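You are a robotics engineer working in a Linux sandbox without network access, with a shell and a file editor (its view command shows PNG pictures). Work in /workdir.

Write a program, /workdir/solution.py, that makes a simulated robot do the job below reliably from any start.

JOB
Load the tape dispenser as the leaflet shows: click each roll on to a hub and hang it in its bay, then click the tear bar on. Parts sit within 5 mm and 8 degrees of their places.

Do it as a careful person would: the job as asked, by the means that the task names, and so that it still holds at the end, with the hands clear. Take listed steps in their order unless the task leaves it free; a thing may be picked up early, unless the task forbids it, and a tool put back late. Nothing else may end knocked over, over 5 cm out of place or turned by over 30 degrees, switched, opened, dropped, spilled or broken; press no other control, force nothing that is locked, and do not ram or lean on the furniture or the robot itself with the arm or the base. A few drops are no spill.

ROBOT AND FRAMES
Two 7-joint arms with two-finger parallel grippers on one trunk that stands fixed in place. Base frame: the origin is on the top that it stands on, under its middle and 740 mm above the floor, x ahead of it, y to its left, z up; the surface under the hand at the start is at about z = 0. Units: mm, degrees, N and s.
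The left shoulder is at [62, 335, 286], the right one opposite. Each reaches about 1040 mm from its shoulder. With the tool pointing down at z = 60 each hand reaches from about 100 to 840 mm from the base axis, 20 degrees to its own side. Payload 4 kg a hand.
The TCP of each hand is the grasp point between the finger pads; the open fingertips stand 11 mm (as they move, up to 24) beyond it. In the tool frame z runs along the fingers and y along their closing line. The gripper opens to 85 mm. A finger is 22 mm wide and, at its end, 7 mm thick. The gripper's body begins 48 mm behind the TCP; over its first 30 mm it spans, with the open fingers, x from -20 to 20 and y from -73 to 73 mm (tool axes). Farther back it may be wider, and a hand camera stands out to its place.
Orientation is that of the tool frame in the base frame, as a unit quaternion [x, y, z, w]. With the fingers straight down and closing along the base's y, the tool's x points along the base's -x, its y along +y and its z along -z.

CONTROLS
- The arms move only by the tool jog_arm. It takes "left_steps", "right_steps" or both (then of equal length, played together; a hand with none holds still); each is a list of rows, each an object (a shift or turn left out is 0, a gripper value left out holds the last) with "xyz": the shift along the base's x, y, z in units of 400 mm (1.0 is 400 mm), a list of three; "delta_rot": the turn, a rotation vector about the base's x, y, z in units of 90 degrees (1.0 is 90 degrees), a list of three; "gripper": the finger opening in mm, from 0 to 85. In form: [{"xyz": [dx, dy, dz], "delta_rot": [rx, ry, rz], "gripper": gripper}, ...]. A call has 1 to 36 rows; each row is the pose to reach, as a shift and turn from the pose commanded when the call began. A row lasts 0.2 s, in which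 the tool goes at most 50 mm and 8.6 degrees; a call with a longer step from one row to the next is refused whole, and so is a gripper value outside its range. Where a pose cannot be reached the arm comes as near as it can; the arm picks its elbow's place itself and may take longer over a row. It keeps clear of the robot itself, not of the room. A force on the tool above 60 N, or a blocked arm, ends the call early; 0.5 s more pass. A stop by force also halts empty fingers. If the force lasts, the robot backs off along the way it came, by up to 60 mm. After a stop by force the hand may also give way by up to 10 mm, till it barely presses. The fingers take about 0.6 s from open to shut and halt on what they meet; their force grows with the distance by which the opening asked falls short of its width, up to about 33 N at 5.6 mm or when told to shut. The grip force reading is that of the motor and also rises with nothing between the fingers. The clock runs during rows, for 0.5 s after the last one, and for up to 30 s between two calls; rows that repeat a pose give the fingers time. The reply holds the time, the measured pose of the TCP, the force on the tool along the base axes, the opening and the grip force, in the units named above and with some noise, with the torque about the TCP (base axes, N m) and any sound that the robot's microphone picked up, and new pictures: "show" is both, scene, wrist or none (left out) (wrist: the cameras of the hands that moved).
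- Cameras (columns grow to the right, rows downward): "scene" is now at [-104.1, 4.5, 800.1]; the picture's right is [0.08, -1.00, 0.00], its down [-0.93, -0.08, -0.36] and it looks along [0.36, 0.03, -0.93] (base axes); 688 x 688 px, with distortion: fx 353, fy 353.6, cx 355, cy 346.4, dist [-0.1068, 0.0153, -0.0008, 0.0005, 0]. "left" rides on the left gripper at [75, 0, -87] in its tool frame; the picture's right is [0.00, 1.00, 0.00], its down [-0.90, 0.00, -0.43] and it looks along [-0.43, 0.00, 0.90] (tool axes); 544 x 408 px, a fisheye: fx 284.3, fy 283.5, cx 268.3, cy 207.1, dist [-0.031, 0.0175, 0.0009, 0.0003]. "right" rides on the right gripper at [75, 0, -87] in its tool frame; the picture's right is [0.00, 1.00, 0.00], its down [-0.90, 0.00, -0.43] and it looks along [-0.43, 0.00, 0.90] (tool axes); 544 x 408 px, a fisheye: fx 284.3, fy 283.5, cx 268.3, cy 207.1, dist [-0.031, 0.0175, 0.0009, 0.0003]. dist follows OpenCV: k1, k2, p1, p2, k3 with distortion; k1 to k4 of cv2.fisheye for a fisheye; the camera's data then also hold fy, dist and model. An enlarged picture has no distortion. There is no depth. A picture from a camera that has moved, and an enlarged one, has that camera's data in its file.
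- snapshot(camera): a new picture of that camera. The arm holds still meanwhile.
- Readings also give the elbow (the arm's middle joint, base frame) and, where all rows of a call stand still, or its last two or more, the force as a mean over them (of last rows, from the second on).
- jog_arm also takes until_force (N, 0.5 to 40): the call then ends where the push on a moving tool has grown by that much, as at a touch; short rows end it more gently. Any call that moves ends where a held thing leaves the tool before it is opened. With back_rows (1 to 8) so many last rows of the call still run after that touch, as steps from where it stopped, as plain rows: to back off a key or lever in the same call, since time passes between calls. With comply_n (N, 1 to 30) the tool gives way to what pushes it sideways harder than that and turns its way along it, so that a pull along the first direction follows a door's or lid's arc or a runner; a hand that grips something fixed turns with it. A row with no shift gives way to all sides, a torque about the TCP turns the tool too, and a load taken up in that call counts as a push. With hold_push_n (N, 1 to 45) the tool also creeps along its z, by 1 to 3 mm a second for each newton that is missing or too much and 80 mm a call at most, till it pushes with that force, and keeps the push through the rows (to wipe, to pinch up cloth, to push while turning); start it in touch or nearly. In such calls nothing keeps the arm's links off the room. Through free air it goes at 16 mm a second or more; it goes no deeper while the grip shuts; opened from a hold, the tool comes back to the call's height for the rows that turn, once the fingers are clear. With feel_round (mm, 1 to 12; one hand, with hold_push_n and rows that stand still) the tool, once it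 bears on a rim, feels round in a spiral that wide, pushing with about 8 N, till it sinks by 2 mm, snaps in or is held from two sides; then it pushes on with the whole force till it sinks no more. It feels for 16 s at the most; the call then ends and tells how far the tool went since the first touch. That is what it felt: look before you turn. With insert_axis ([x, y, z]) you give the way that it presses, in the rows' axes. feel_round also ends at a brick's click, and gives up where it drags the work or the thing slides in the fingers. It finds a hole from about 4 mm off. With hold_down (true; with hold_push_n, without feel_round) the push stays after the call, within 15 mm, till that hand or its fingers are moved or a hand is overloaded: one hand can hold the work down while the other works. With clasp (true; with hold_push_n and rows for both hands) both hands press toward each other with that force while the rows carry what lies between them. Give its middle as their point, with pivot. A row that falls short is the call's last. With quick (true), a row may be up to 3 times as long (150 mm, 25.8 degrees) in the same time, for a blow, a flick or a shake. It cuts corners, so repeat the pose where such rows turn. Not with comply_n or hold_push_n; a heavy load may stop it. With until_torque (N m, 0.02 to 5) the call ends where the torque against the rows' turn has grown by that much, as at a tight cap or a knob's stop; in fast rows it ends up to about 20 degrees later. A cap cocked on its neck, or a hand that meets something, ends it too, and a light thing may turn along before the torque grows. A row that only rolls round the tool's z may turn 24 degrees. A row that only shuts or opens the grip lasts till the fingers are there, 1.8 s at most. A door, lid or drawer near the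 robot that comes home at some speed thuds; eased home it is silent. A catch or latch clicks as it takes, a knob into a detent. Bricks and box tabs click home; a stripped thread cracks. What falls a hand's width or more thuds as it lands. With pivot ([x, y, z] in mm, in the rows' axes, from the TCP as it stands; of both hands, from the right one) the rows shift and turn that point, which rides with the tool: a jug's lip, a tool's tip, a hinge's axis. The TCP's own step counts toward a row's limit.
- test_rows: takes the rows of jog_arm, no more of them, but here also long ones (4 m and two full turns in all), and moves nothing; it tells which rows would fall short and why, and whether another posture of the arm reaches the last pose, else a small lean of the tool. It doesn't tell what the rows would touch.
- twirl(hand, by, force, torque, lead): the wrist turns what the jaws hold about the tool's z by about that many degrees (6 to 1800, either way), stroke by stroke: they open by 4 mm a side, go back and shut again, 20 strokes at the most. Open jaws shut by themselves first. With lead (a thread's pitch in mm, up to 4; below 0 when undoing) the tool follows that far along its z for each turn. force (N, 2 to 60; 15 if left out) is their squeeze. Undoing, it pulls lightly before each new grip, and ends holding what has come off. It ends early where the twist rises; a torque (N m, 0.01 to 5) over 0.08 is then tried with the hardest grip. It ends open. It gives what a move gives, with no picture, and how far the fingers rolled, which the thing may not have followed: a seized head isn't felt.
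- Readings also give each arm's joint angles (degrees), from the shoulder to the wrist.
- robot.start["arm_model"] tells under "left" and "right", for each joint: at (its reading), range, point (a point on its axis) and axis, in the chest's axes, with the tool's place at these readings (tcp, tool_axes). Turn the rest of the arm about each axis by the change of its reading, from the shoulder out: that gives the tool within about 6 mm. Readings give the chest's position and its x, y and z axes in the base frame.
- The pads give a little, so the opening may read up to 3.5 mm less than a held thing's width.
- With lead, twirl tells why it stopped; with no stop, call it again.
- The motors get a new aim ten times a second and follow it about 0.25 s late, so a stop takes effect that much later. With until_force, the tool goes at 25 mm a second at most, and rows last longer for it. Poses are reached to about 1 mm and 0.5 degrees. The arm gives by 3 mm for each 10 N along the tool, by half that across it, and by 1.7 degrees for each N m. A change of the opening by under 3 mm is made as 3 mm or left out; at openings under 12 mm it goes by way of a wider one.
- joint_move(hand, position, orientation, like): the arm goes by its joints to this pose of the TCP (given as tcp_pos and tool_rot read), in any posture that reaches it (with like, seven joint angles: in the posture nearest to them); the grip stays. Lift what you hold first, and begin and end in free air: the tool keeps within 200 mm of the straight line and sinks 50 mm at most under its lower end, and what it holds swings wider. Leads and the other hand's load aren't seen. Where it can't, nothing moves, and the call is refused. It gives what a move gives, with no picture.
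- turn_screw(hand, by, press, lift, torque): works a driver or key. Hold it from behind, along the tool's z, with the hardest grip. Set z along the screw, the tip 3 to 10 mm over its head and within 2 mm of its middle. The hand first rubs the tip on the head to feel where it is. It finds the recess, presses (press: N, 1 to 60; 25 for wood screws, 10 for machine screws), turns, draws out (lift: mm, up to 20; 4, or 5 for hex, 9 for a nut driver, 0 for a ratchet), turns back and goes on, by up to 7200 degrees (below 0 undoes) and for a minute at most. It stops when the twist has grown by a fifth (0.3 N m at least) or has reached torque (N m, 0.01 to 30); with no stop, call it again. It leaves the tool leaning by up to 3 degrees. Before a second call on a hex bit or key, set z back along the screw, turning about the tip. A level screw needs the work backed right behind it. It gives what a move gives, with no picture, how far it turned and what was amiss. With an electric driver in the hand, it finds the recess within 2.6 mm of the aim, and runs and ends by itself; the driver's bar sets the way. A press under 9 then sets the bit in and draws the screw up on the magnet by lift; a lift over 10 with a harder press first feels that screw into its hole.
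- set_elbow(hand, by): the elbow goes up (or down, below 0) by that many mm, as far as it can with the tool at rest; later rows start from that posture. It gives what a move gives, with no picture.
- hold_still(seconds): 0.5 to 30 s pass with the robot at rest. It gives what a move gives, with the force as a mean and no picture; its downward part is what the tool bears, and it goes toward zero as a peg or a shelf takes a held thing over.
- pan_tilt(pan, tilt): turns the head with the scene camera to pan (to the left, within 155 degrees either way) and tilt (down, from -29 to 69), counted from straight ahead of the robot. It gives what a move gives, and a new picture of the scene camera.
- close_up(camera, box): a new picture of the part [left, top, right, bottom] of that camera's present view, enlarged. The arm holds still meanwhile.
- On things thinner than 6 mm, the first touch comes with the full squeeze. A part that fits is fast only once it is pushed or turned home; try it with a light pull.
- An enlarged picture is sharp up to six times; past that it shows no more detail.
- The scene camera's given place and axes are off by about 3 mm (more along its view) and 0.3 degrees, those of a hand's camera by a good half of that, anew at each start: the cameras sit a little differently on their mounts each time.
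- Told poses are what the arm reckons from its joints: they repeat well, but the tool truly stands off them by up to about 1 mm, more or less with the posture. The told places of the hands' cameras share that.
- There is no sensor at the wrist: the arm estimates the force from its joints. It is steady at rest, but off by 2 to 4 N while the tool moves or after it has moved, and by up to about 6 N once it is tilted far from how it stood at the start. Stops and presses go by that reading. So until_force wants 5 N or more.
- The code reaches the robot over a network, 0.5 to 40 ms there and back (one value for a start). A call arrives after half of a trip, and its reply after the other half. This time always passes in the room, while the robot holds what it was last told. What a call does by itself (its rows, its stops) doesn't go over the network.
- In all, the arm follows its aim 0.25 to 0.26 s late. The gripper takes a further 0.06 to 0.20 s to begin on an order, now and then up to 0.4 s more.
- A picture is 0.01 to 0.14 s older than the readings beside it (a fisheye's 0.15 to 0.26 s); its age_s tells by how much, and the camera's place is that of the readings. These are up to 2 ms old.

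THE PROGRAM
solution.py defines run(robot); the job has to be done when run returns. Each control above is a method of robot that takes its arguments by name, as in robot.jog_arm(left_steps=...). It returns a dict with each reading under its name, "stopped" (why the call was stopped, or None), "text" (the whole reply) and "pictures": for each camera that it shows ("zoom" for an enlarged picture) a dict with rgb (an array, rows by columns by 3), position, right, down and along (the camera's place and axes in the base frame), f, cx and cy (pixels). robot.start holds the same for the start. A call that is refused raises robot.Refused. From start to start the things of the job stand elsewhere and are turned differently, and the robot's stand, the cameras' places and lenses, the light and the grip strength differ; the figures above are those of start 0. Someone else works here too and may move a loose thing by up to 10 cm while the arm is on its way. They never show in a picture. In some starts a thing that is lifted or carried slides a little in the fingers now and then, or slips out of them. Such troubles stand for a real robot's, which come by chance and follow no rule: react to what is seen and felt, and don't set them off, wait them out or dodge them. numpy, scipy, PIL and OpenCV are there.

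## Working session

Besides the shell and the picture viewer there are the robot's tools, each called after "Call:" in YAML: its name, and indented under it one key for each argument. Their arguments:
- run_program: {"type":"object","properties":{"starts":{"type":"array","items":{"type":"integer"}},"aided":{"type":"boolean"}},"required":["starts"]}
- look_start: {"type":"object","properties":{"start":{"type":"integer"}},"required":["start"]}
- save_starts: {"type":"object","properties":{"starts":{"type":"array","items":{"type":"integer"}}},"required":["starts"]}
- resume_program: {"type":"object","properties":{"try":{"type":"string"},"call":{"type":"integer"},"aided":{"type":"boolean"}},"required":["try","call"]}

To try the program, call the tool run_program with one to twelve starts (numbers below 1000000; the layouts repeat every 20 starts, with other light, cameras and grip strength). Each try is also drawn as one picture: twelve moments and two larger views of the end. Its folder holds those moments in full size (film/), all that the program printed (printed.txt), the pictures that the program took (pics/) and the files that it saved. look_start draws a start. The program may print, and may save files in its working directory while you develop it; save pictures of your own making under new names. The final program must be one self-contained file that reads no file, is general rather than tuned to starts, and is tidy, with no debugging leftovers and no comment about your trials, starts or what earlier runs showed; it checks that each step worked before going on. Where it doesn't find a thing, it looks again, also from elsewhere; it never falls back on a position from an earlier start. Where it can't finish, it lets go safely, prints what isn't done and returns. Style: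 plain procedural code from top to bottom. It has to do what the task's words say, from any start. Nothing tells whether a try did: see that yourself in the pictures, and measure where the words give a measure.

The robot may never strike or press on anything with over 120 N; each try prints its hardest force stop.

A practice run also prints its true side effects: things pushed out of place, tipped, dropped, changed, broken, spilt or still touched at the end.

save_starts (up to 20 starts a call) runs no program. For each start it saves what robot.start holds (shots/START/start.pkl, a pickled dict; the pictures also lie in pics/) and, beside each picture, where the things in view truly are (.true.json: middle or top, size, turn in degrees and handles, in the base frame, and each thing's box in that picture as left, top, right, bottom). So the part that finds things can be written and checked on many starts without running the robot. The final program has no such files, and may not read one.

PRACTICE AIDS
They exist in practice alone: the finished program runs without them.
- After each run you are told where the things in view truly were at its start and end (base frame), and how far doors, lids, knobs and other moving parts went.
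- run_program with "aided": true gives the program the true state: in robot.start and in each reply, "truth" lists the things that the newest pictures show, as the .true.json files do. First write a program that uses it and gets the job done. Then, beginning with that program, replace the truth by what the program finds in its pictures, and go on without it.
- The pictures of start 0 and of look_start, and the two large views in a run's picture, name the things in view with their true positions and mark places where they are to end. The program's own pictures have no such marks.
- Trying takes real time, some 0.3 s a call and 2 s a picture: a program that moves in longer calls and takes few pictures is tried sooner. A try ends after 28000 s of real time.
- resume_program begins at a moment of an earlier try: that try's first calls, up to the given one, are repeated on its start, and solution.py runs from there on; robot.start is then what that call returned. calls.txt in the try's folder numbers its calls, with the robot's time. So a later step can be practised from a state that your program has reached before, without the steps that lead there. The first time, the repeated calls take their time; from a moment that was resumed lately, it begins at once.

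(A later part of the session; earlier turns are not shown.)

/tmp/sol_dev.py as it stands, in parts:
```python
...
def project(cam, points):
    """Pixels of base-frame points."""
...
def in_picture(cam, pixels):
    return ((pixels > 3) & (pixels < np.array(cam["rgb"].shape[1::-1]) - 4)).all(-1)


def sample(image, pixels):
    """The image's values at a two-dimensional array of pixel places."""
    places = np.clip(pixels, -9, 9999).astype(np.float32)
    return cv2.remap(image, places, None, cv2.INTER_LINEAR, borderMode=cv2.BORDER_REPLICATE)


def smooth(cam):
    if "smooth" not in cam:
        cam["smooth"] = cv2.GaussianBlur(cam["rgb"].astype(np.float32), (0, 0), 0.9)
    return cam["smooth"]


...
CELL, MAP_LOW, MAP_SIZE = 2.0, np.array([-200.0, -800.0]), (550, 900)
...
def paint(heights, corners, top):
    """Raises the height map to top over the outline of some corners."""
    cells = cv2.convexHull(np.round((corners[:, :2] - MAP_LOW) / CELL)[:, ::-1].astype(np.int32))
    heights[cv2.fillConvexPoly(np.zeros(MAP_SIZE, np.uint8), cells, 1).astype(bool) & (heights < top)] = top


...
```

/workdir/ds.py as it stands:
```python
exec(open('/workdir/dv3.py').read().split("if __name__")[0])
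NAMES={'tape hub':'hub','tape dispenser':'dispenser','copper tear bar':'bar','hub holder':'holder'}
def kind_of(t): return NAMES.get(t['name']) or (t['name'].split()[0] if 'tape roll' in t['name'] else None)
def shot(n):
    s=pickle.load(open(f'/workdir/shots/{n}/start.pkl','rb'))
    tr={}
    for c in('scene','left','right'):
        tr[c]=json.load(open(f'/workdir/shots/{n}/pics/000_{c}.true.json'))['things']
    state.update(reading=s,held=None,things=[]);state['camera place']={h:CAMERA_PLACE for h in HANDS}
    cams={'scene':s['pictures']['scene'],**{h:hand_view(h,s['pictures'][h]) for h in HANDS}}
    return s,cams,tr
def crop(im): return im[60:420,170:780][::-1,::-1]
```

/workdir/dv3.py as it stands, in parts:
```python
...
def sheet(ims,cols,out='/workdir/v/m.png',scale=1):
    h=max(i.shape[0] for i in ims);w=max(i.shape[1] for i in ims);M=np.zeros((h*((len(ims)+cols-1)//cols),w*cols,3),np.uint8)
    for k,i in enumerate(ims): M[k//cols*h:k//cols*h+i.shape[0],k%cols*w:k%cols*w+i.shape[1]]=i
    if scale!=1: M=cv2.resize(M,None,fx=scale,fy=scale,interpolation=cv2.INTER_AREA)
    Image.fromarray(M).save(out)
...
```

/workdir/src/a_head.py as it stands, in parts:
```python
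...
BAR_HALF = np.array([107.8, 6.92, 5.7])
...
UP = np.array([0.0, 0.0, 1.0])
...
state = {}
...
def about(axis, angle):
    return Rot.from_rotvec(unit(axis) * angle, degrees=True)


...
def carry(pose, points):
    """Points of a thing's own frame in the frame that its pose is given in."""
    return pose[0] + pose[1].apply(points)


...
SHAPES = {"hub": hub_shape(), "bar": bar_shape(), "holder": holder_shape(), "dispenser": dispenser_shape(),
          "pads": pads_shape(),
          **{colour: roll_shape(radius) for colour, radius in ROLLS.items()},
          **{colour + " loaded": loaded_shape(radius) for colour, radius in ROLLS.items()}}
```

View /workdir/v/m.png

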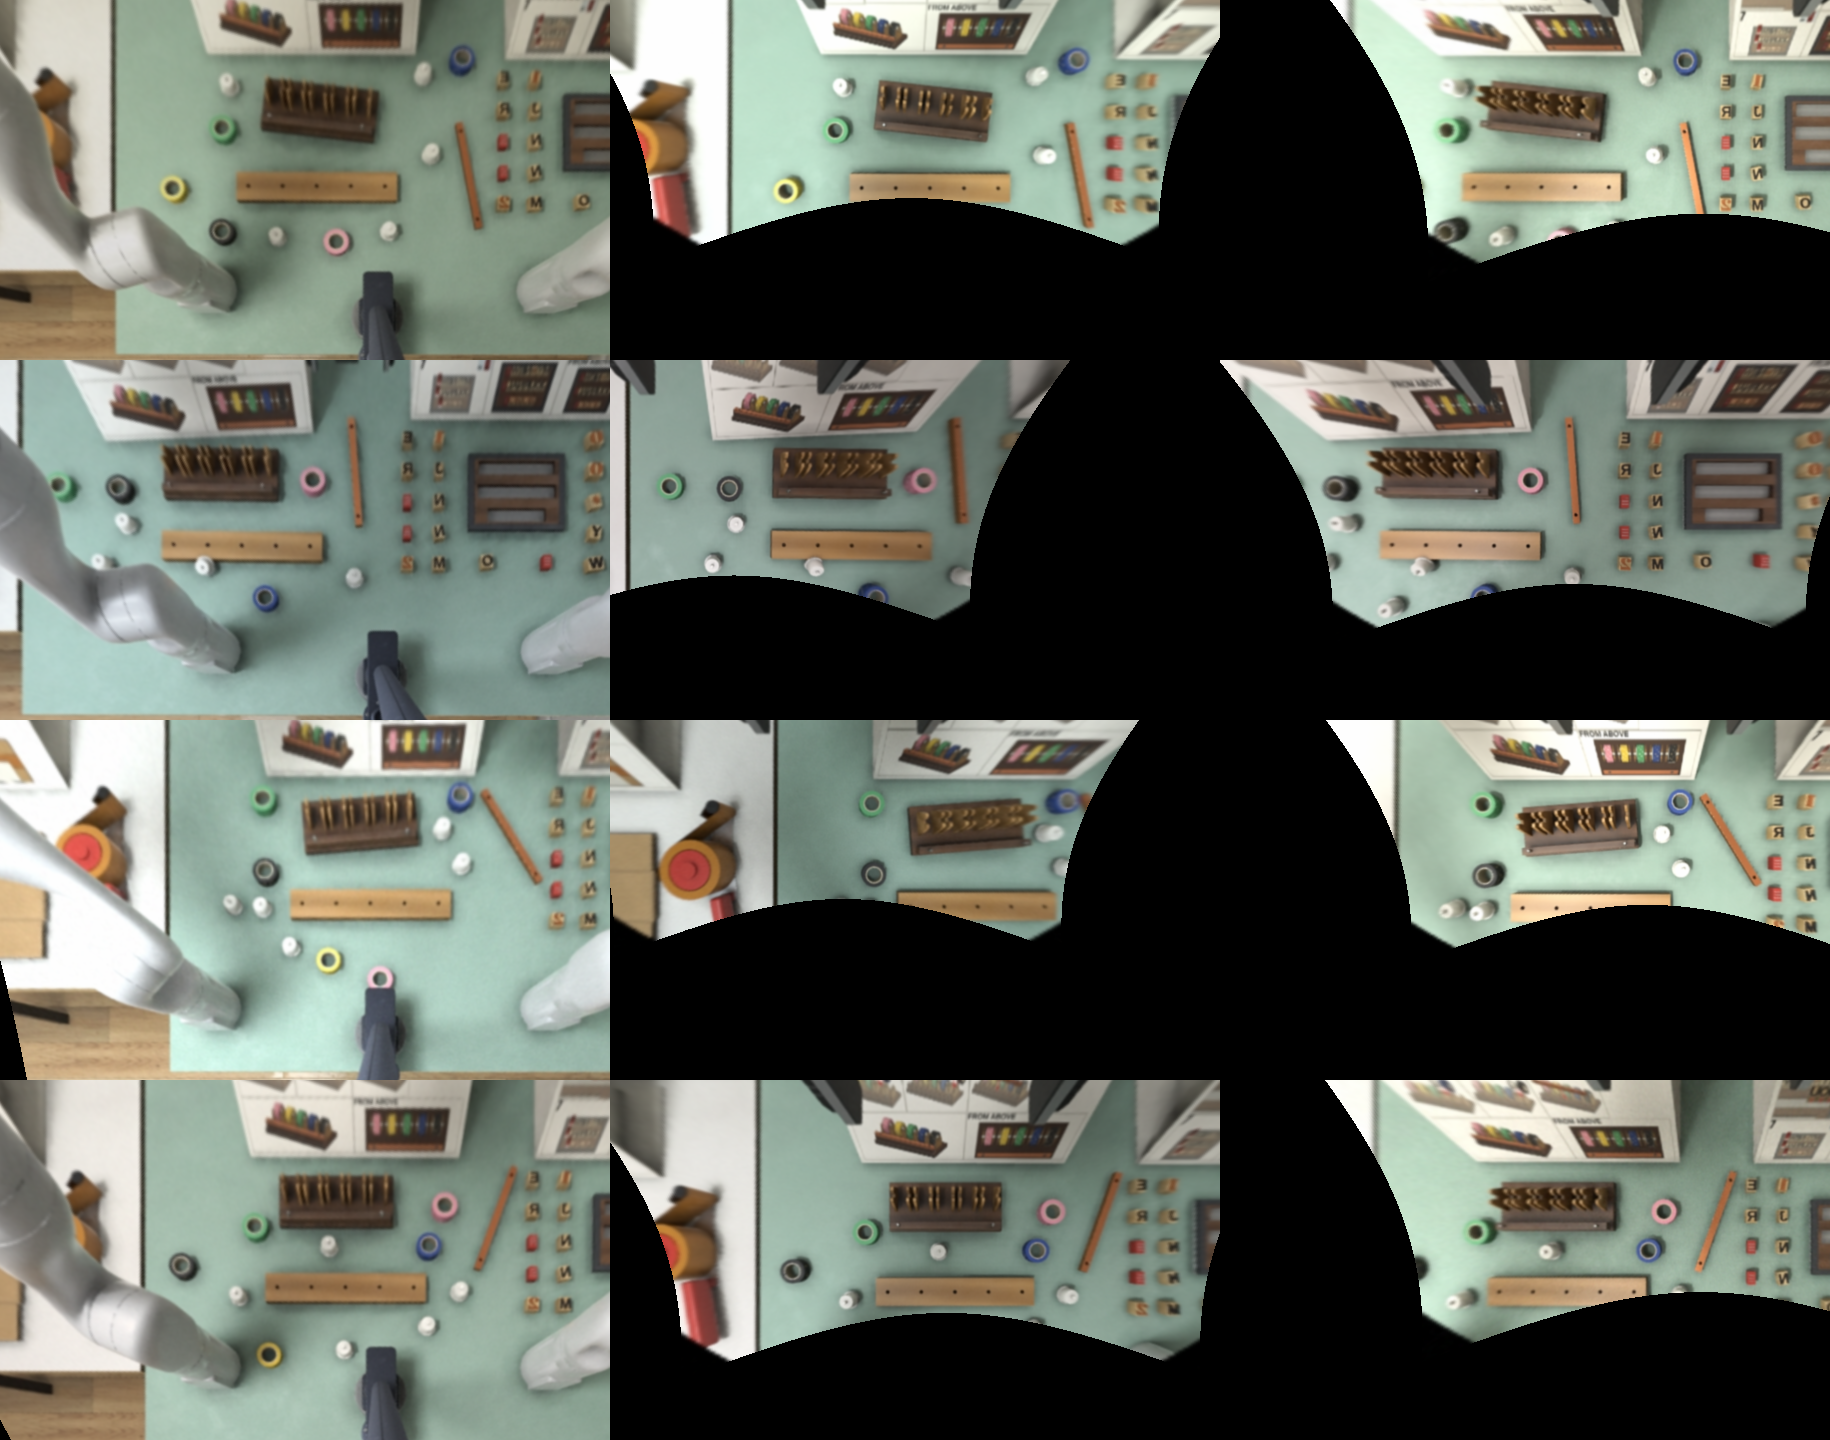

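```bash
cd /workdir && cat > src/d_survey.py <<'EOF'
# ---------------------------------------------------------------- finding the things

CELLS = np.stack(np.meshgrid(*[low + CELL * np.arange(size) for low, size in zip(MAP_LOW, MAP_SIZE)], indexing="ij"), -1)

# Redness, blueness and brightness, as logarithms of their ratio to the table's, and how much they vary.
TINTS = {"table": ((0, 0, -0.15), (0.045, 0.04, 0.45)), "hub": ((0.14, 0.055, 0.3), (0.05, 0.05, 0.28)),
         "pink": ((0.43, 0.13, 0), (0.1, 0.07, 0.45)), "yellow": ((0.23, -0.5, -0.1), (0.08, 0.15, 0.45)),
         "green": ((-0.23, -0.19, -0.2), (0.09, 0.08, 0.45)), "blue": ((-0.05, 0.45, -0.55), (0.1, 0.15, 0.45)),
         "black": ((0.13, 0.04, -0.95), (0.06, 0.07, 0.35)), "bar": ((0.58, -0.33, -0.3), (0.12, 0.09, 0.4)),
         "holder": ((0.38, -0.28, -0.15), (0.08, 0.08, 0.3)), "dispenser": ((0.36, -0.12, -1.1), (0.11, 0.15, 0.45))}
OUTLINES = {"holder": (160, 28), "dispenser": (114, 50), "bar": (108, 7)}


def things_of(kind):
    return [thing for thing in state["things"] if thing["kind"] == kind]


def forget(thing):
    state["things"] = [other for other in state["things"] if other is not thing]


def roll_kind(colour):
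    return colour + " loaded" if colour in state["loaded"] else colour


def tints_from_above(cam):
    """The picture's tints at the map's cells; where the picture doesn't reach, they are like nothing."""
    pixels = project(cam, np.dstack([CELLS, np.full(MAP_SIZE, 14.0)]))
    logs = np.log(sample(smooth(cam), pixels) + 8.0)
    tints = np.dstack([logs[..., 0] - logs[..., 1], logs[..., 2] - logs[..., 1], logs.mean(2)])
    tints[~in_picture(cam, pixels)] = 9
    middle = tints[(abs(CELLS[..., 0] - 270) < 220) & (abs(CELLS[..., 1] - 100) < 500)]
    table = middle[(middle[:, 0] < -0.07) & (middle[:, 2] > 3.8)]
    return tints - np.median(table, 0) if len(table) > 300 else tints + 9


def likeness(tints, kind):
    mean, spread = np.array(TINTS[kind.split()[0]], np.float32)
    return np.exp(-0.125 * (((tints - mean) / spread) ** 2).sum(2) ** 2 / 2)


def stencil(half, yaw=None, hollow=(0, 0)):
    """An averaging filter: a disc or a turned rectangle, with or without a hollow middle."""
    count = int(np.hypot(*half) / CELL) + 1
    x, y = np.meshgrid(*[np.arange(-count, count + 1) * CELL] * 2, indexing="ij")
    if yaw is None:
        inside = (np.hypot(x, y) <= half[0]) & (np.hypot(x, y) >= hollow[0])
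    else:
        c, s = np.cos(np.radians(yaw)), np.sin(np.radians(yaw))
        along, across = abs(c * x + s * y), abs(c * y - s * x)
        inside = (along <= half[0]) & (across <= half[1]) & ((along >= hollow[0]) | (across >= hollow[1]))
    return (inside / inside.sum()).astype(np.float32)


def peaks(scores, least, apart, most):
    """The cells of the highest scores that lie some way apart."""
    scores, found = scores.copy(), []
    while len(found) < most and scores.max() > least:
        cell = np.unravel_index(scores.argmax(), scores.shape)
        found.append(cell)
        cv2.circle(scores, (int(cell[1]), int(cell[0])), int(apart / CELL), 0, -1)
    return found


def long_candidates(kind, alike, ground):
    """Poses at which a long thing's colour fills its outline, with table round it."""
    half, yaws = np.array(OUTLINES[kind]), np.arange(0, 180, 4)
    scores = []
    for yaw in yaws:
        around = stencil(half + 22, yaw, half + 8)
        inside = cv2.filter2D(alike, -1, stencil(half, yaw)) - cv2.filter2D(alike, -1, around)
        scores.append(inside * np.minimum(1, 2 * cv2.filter2D(ground, -1, around)))
    scores = np.array(scores)
    height = BAR_HALF[2] if kind == "bar" else 0
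    return [(np.r_[CELLS[cell], height], about(UP, yaws[scores[:, cell[0], cell[1]].argmax()]))
            for cell in peaks(scores.max(0), 0.2, 60, 3)]


def round_candidates(kind, alike, ground):
    """Places at which a hub's or a roll's colour forms a spot with table round it."""
    radius = 15 if kind == "hub" else 23
    around = stencil((radius + 26, 0), hollow=(radius + 14, 0))
    scores = cv2.filter2D(alike, -1, stencil((radius, 0))) - cv2.filter2D(alike, -1, around)
    scores *= np.minimum(1, 2 * cv2.filter2D(ground, -1, around))
    return [np.r_[CELLS[cell], 14.0] for cell in peaks(scores, 0.25 if kind == "hub" else 0.15, 2 * radius, 9 if kind == "hub" else 3)]


def silhouette(cam, thing):
    """The cells that a thing covers in a picture seen from above, with its shadow's rim."""
    cover = np.zeros(MAP_SIZE, np.float32)
    corners = carry(thing["pose"], np.vstack([corners for corners, _ in SHAPES[thing["kind"]]["solids"]]))
    paint(cover, on_level(cam, corners, 14.0), 1)
    return cv2.dilate(cover, cv2.getStructuringElement(cv2.MORPH_ELLIPSE, (11, 11))) > 0


def on_level(cam, points, height):
    """Where the lines of sight through some points cross a height."""
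    rays = points - cam["position"]
    return cam["position"] + rays * (height - cam["position"][2]) / np.minimum(rays[..., 2:], -1)
EOF
cat > /tmp/t.py <<'EOF'
exec(open('/workdir/ds.py').read())
import time,collections
ims=[];miss=collections.Counter();fp=collections.Counter()
for n in range(40):
    s,cams,tr=shot(n)
    for cn,c in cams.items():
        if cn=='right' or (cn=='left' and n%3): continue
        t0=time.time();T=tints_from_above(c);ground=(likeness(T,'table')>.3).astype(np.float32)
        im=np.uint8(np.dstack([ground*90]*3));out=[]
        for k,col in dict(hub=(255,255,255),pink=(255,120,200),yellow=(255,255,0),green=(0,255,0),blue=(0,0,255),black=(120,0,160),bar=(255,80,0),holder=(200,160,90),dispenser=(130,40,20)).items():
            L=likeness(T,k);im=np.uint8(im*(1-L[...,None])+L[...,None]*col)
            if k in OUTLINES and n%4: continue
            cs=[p[0] for p in long_candidates(k,L,ground)] if k in OUTLINES else round_candidates(k,L,ground)
            ts=[np.array(t['centre']) for t in tr[cn] if kind_of(t)==k]
            rk=[]
            for t in ts:
                d=[np.hypot(*(p-t)[:2]) for p in cs]
                if not d or min(d)>20:
                    if in_picture(c,project(c,t+[0,0,0.])): out.append(f'miss {k} {t[:2]}')
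                else: rk.append(int(np.argmin(d)))
            if ts and rk and max(rk)>=len(rk): out.append(f'rank {k} {rk}')
            fp[k]+=len(cs)-len(rk)
        if out: print(n,cn,out)
        if n in(3,10,33,24): ims.append(crop(im))
print(fp,time.time()-t0)
sheet(ims,3)
EOF
python3 /tmp/t.py
```

```text
1 scene ['rank black [1]']
2 scene ['rank black [1]']
5 scene ['miss hub [258. 236.]', 'miss hub [179. 179.]', 'miss hub [262. 296.]', 'miss hub [ 414. -124.]', 'miss hub [ 344. -162.]', 'rank black [1]']
6 scene ['miss yellow [179. 434.]', 'rank black [1]']
6 left ['miss blue [364. -12.]']
7 scene ['rank black [1]']
8 scene ['rank black [1]']
9 scene ['miss hub [137. 423.]']
10 scene ['miss hub [142. 415.]', 'rank hub [5, 2, 0, 1]', 'miss yellow [135. 583.]', 'rank black [1]']
11 scene ['miss hub [168. 422.]', 'rank hub [7, 2, 1, 0]', 'miss green [ 78. 440.]', 'rank black [1]']
12 left ['rank bar [1]']
16 scene ['rank black [1]']
21 scene ['rank black [1]']
21 left ['rank black [2]']
24 left ['rank black [1]']
26 scene ['rank black [2]']
27 scene ['rank black [1]']
27 left ['rank black [1]']
29 scene ['miss hub [137. 423.]']
30 scene ['miss hub [142. 415.]', 'rank hub [6, 2, 0, 1]', 'miss yellow [135. 583.]', 'rank black [2]']
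31 scene ['miss hub [220. 483.]', 'miss hub [168. 422.]', 'miss green [ 78. 440.]', 'rank black [1]']
34 scene ['rank black [1]']
36 left ['rank black [1]']
Counter({'hub': 256, 'black': 107, 'holder': 40, 'blue': 34, 'yellow': 28, 'bar': 28, 'dispenser': 28, 'green': 1, 'pink': 0}) 0.5274243354797363
```

View /workdir/v/m.png

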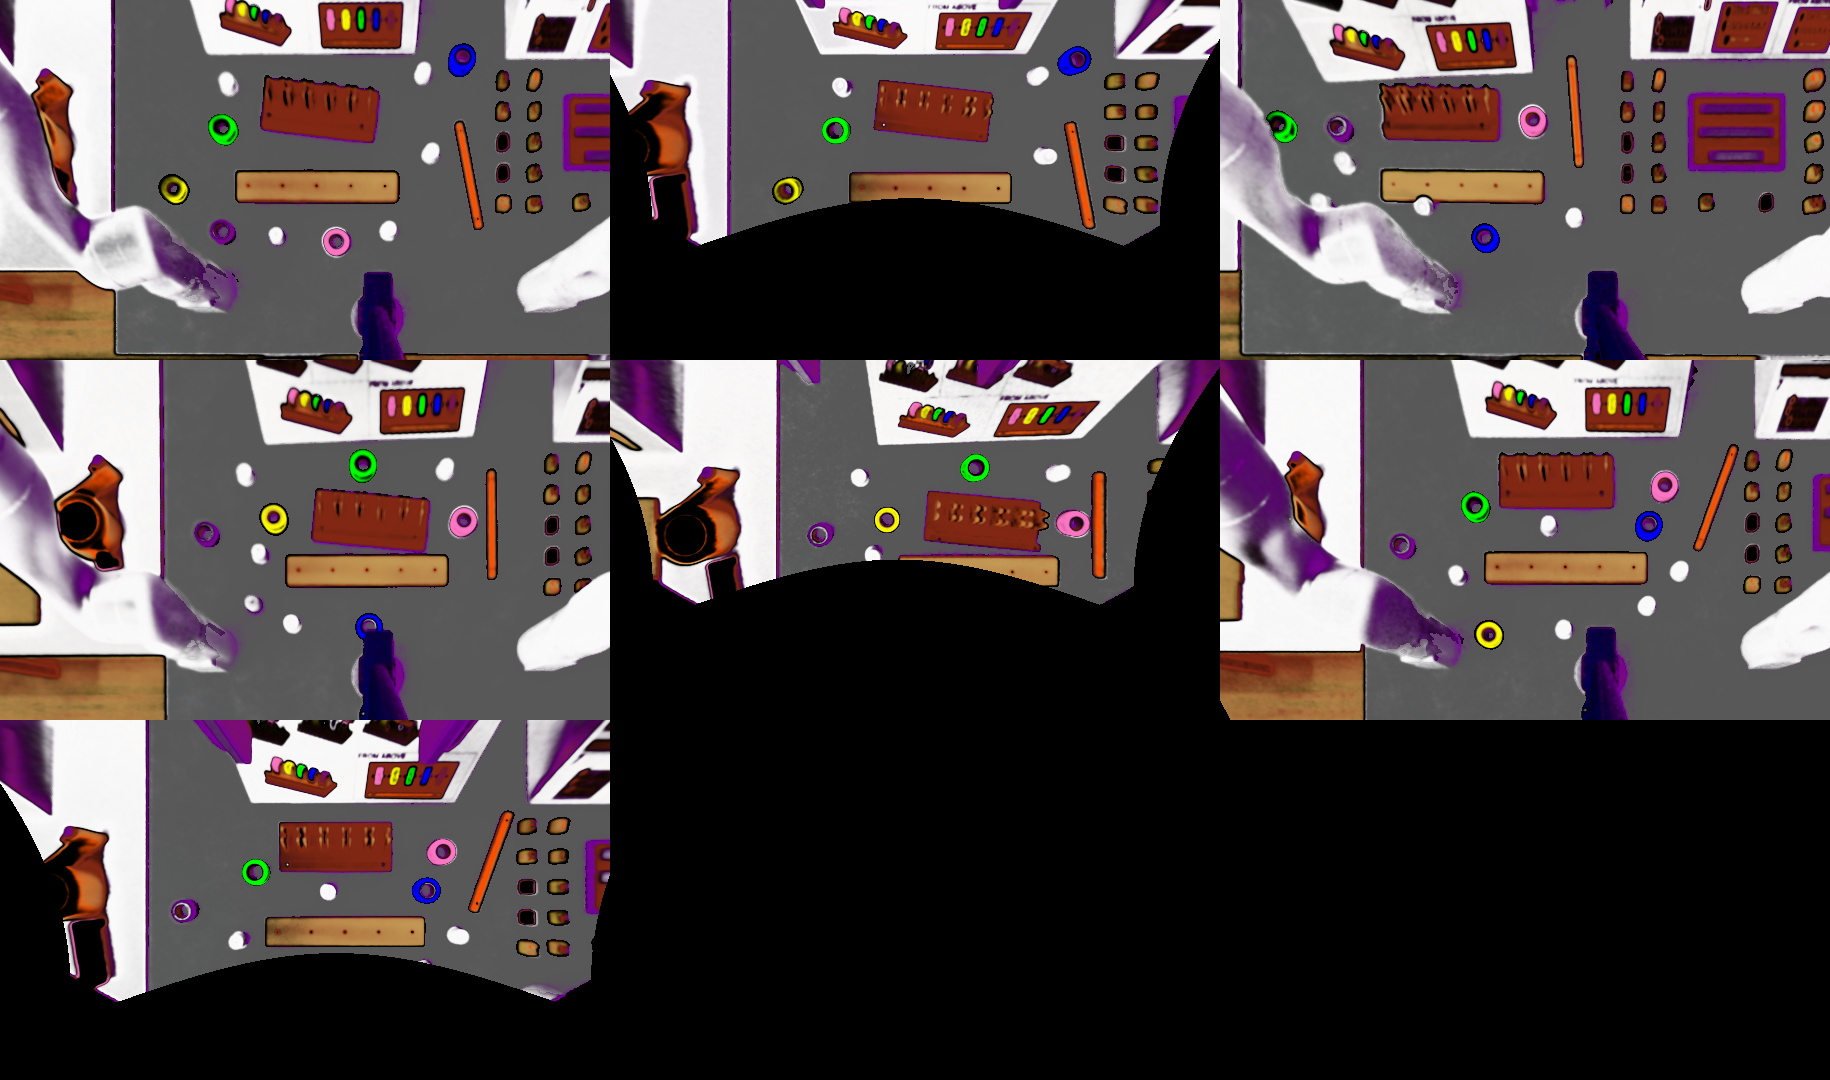

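```bash
cd /workdir && cat > /tmp/t.py <<'EOF'
exec(open('/workdir/ds.py').read())
ims=[]
for n in range(40):
    s,cams,tr=shot(n);c=cams['scene']
    T=tints_from_above(c);o=[]
    for t in tr['scene']:
        if kind_of(t)=='hub':
            i,j=np.round((np.array(t['centre'][:2])-MAP_LOW)/CELL).astype(int);w=T[i-6:i+7,j-6:j+7].reshape(-1,3);o.append(np.median(w[w[:,2]>np.median(w[:,2])],0))
    print(n,np.median(o,0),end=' | ')
    if n in(5,25): ims.append(cv2.resize(c['rgb'][150:450,100:550],None,fx=2,fy=2))
sheet(ims,2)
EOF
python3 /tmp/t.py
```

```text
0 [0.14 0.05 0.35] | 1 [0.14 0.04 0.16] | 2 [0.15 0.04 0.32] | 3 [0.14 0.05 0.28] | 4 [0.14 0.04 0.26] | 5 [0.2  0.07 0.59] | 6 [0.15 0.04 0.34] | 7 [0.15 0.04 0.34] | 8 [0.13 0.06 0.39] | 9 [0.15 0.05 0.35] | 10 [0.15 0.05 0.53] | 11 [0.14 0.04 0.28] | 12 [0.14 0.04 0.27] | 13 [0.15 0.05 0.38] | 14 [0.14 0.05 0.35] | 15 [0.14 0.05 0.31] | 16 [0.15 0.04 0.21] | 17 [0.14 0.05 0.28] | 18 [0.15 0.05 0.37] | 19 [0.14 0.05 0.35] | 20 [0.15 0.05 0.34] | 21 [0.15 0.04 0.19] | 22 [0.14 0.05 0.3 ] | 23 [0.15 0.04 0.3 ] | 24 [0.15 0.04 0.25] | 25 [0.15 0.05 0.31] | 26 [0.15 0.04 0.32] | 27 [0.15 0.04 0.36] | 28 [0.14 0.06 0.41] | 29 [0.14 0.05 0.39] | 30 [0.15 0.06 0.53] | 31 [0.15 0.03 0.24] | 32 [0.15 0.05 0.31] | 33 [0.15 0.04 0.38] | 34 [0.15 0.05 0.41] | 35 [0.14 0.05 0.33] | 36 [0.17 0.03 0.32] | 37 [0.15 0.03 0.2 ] | 38 [0.14 0.05 0.33] | 39 [0.14 0.05 0.36] | 
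```

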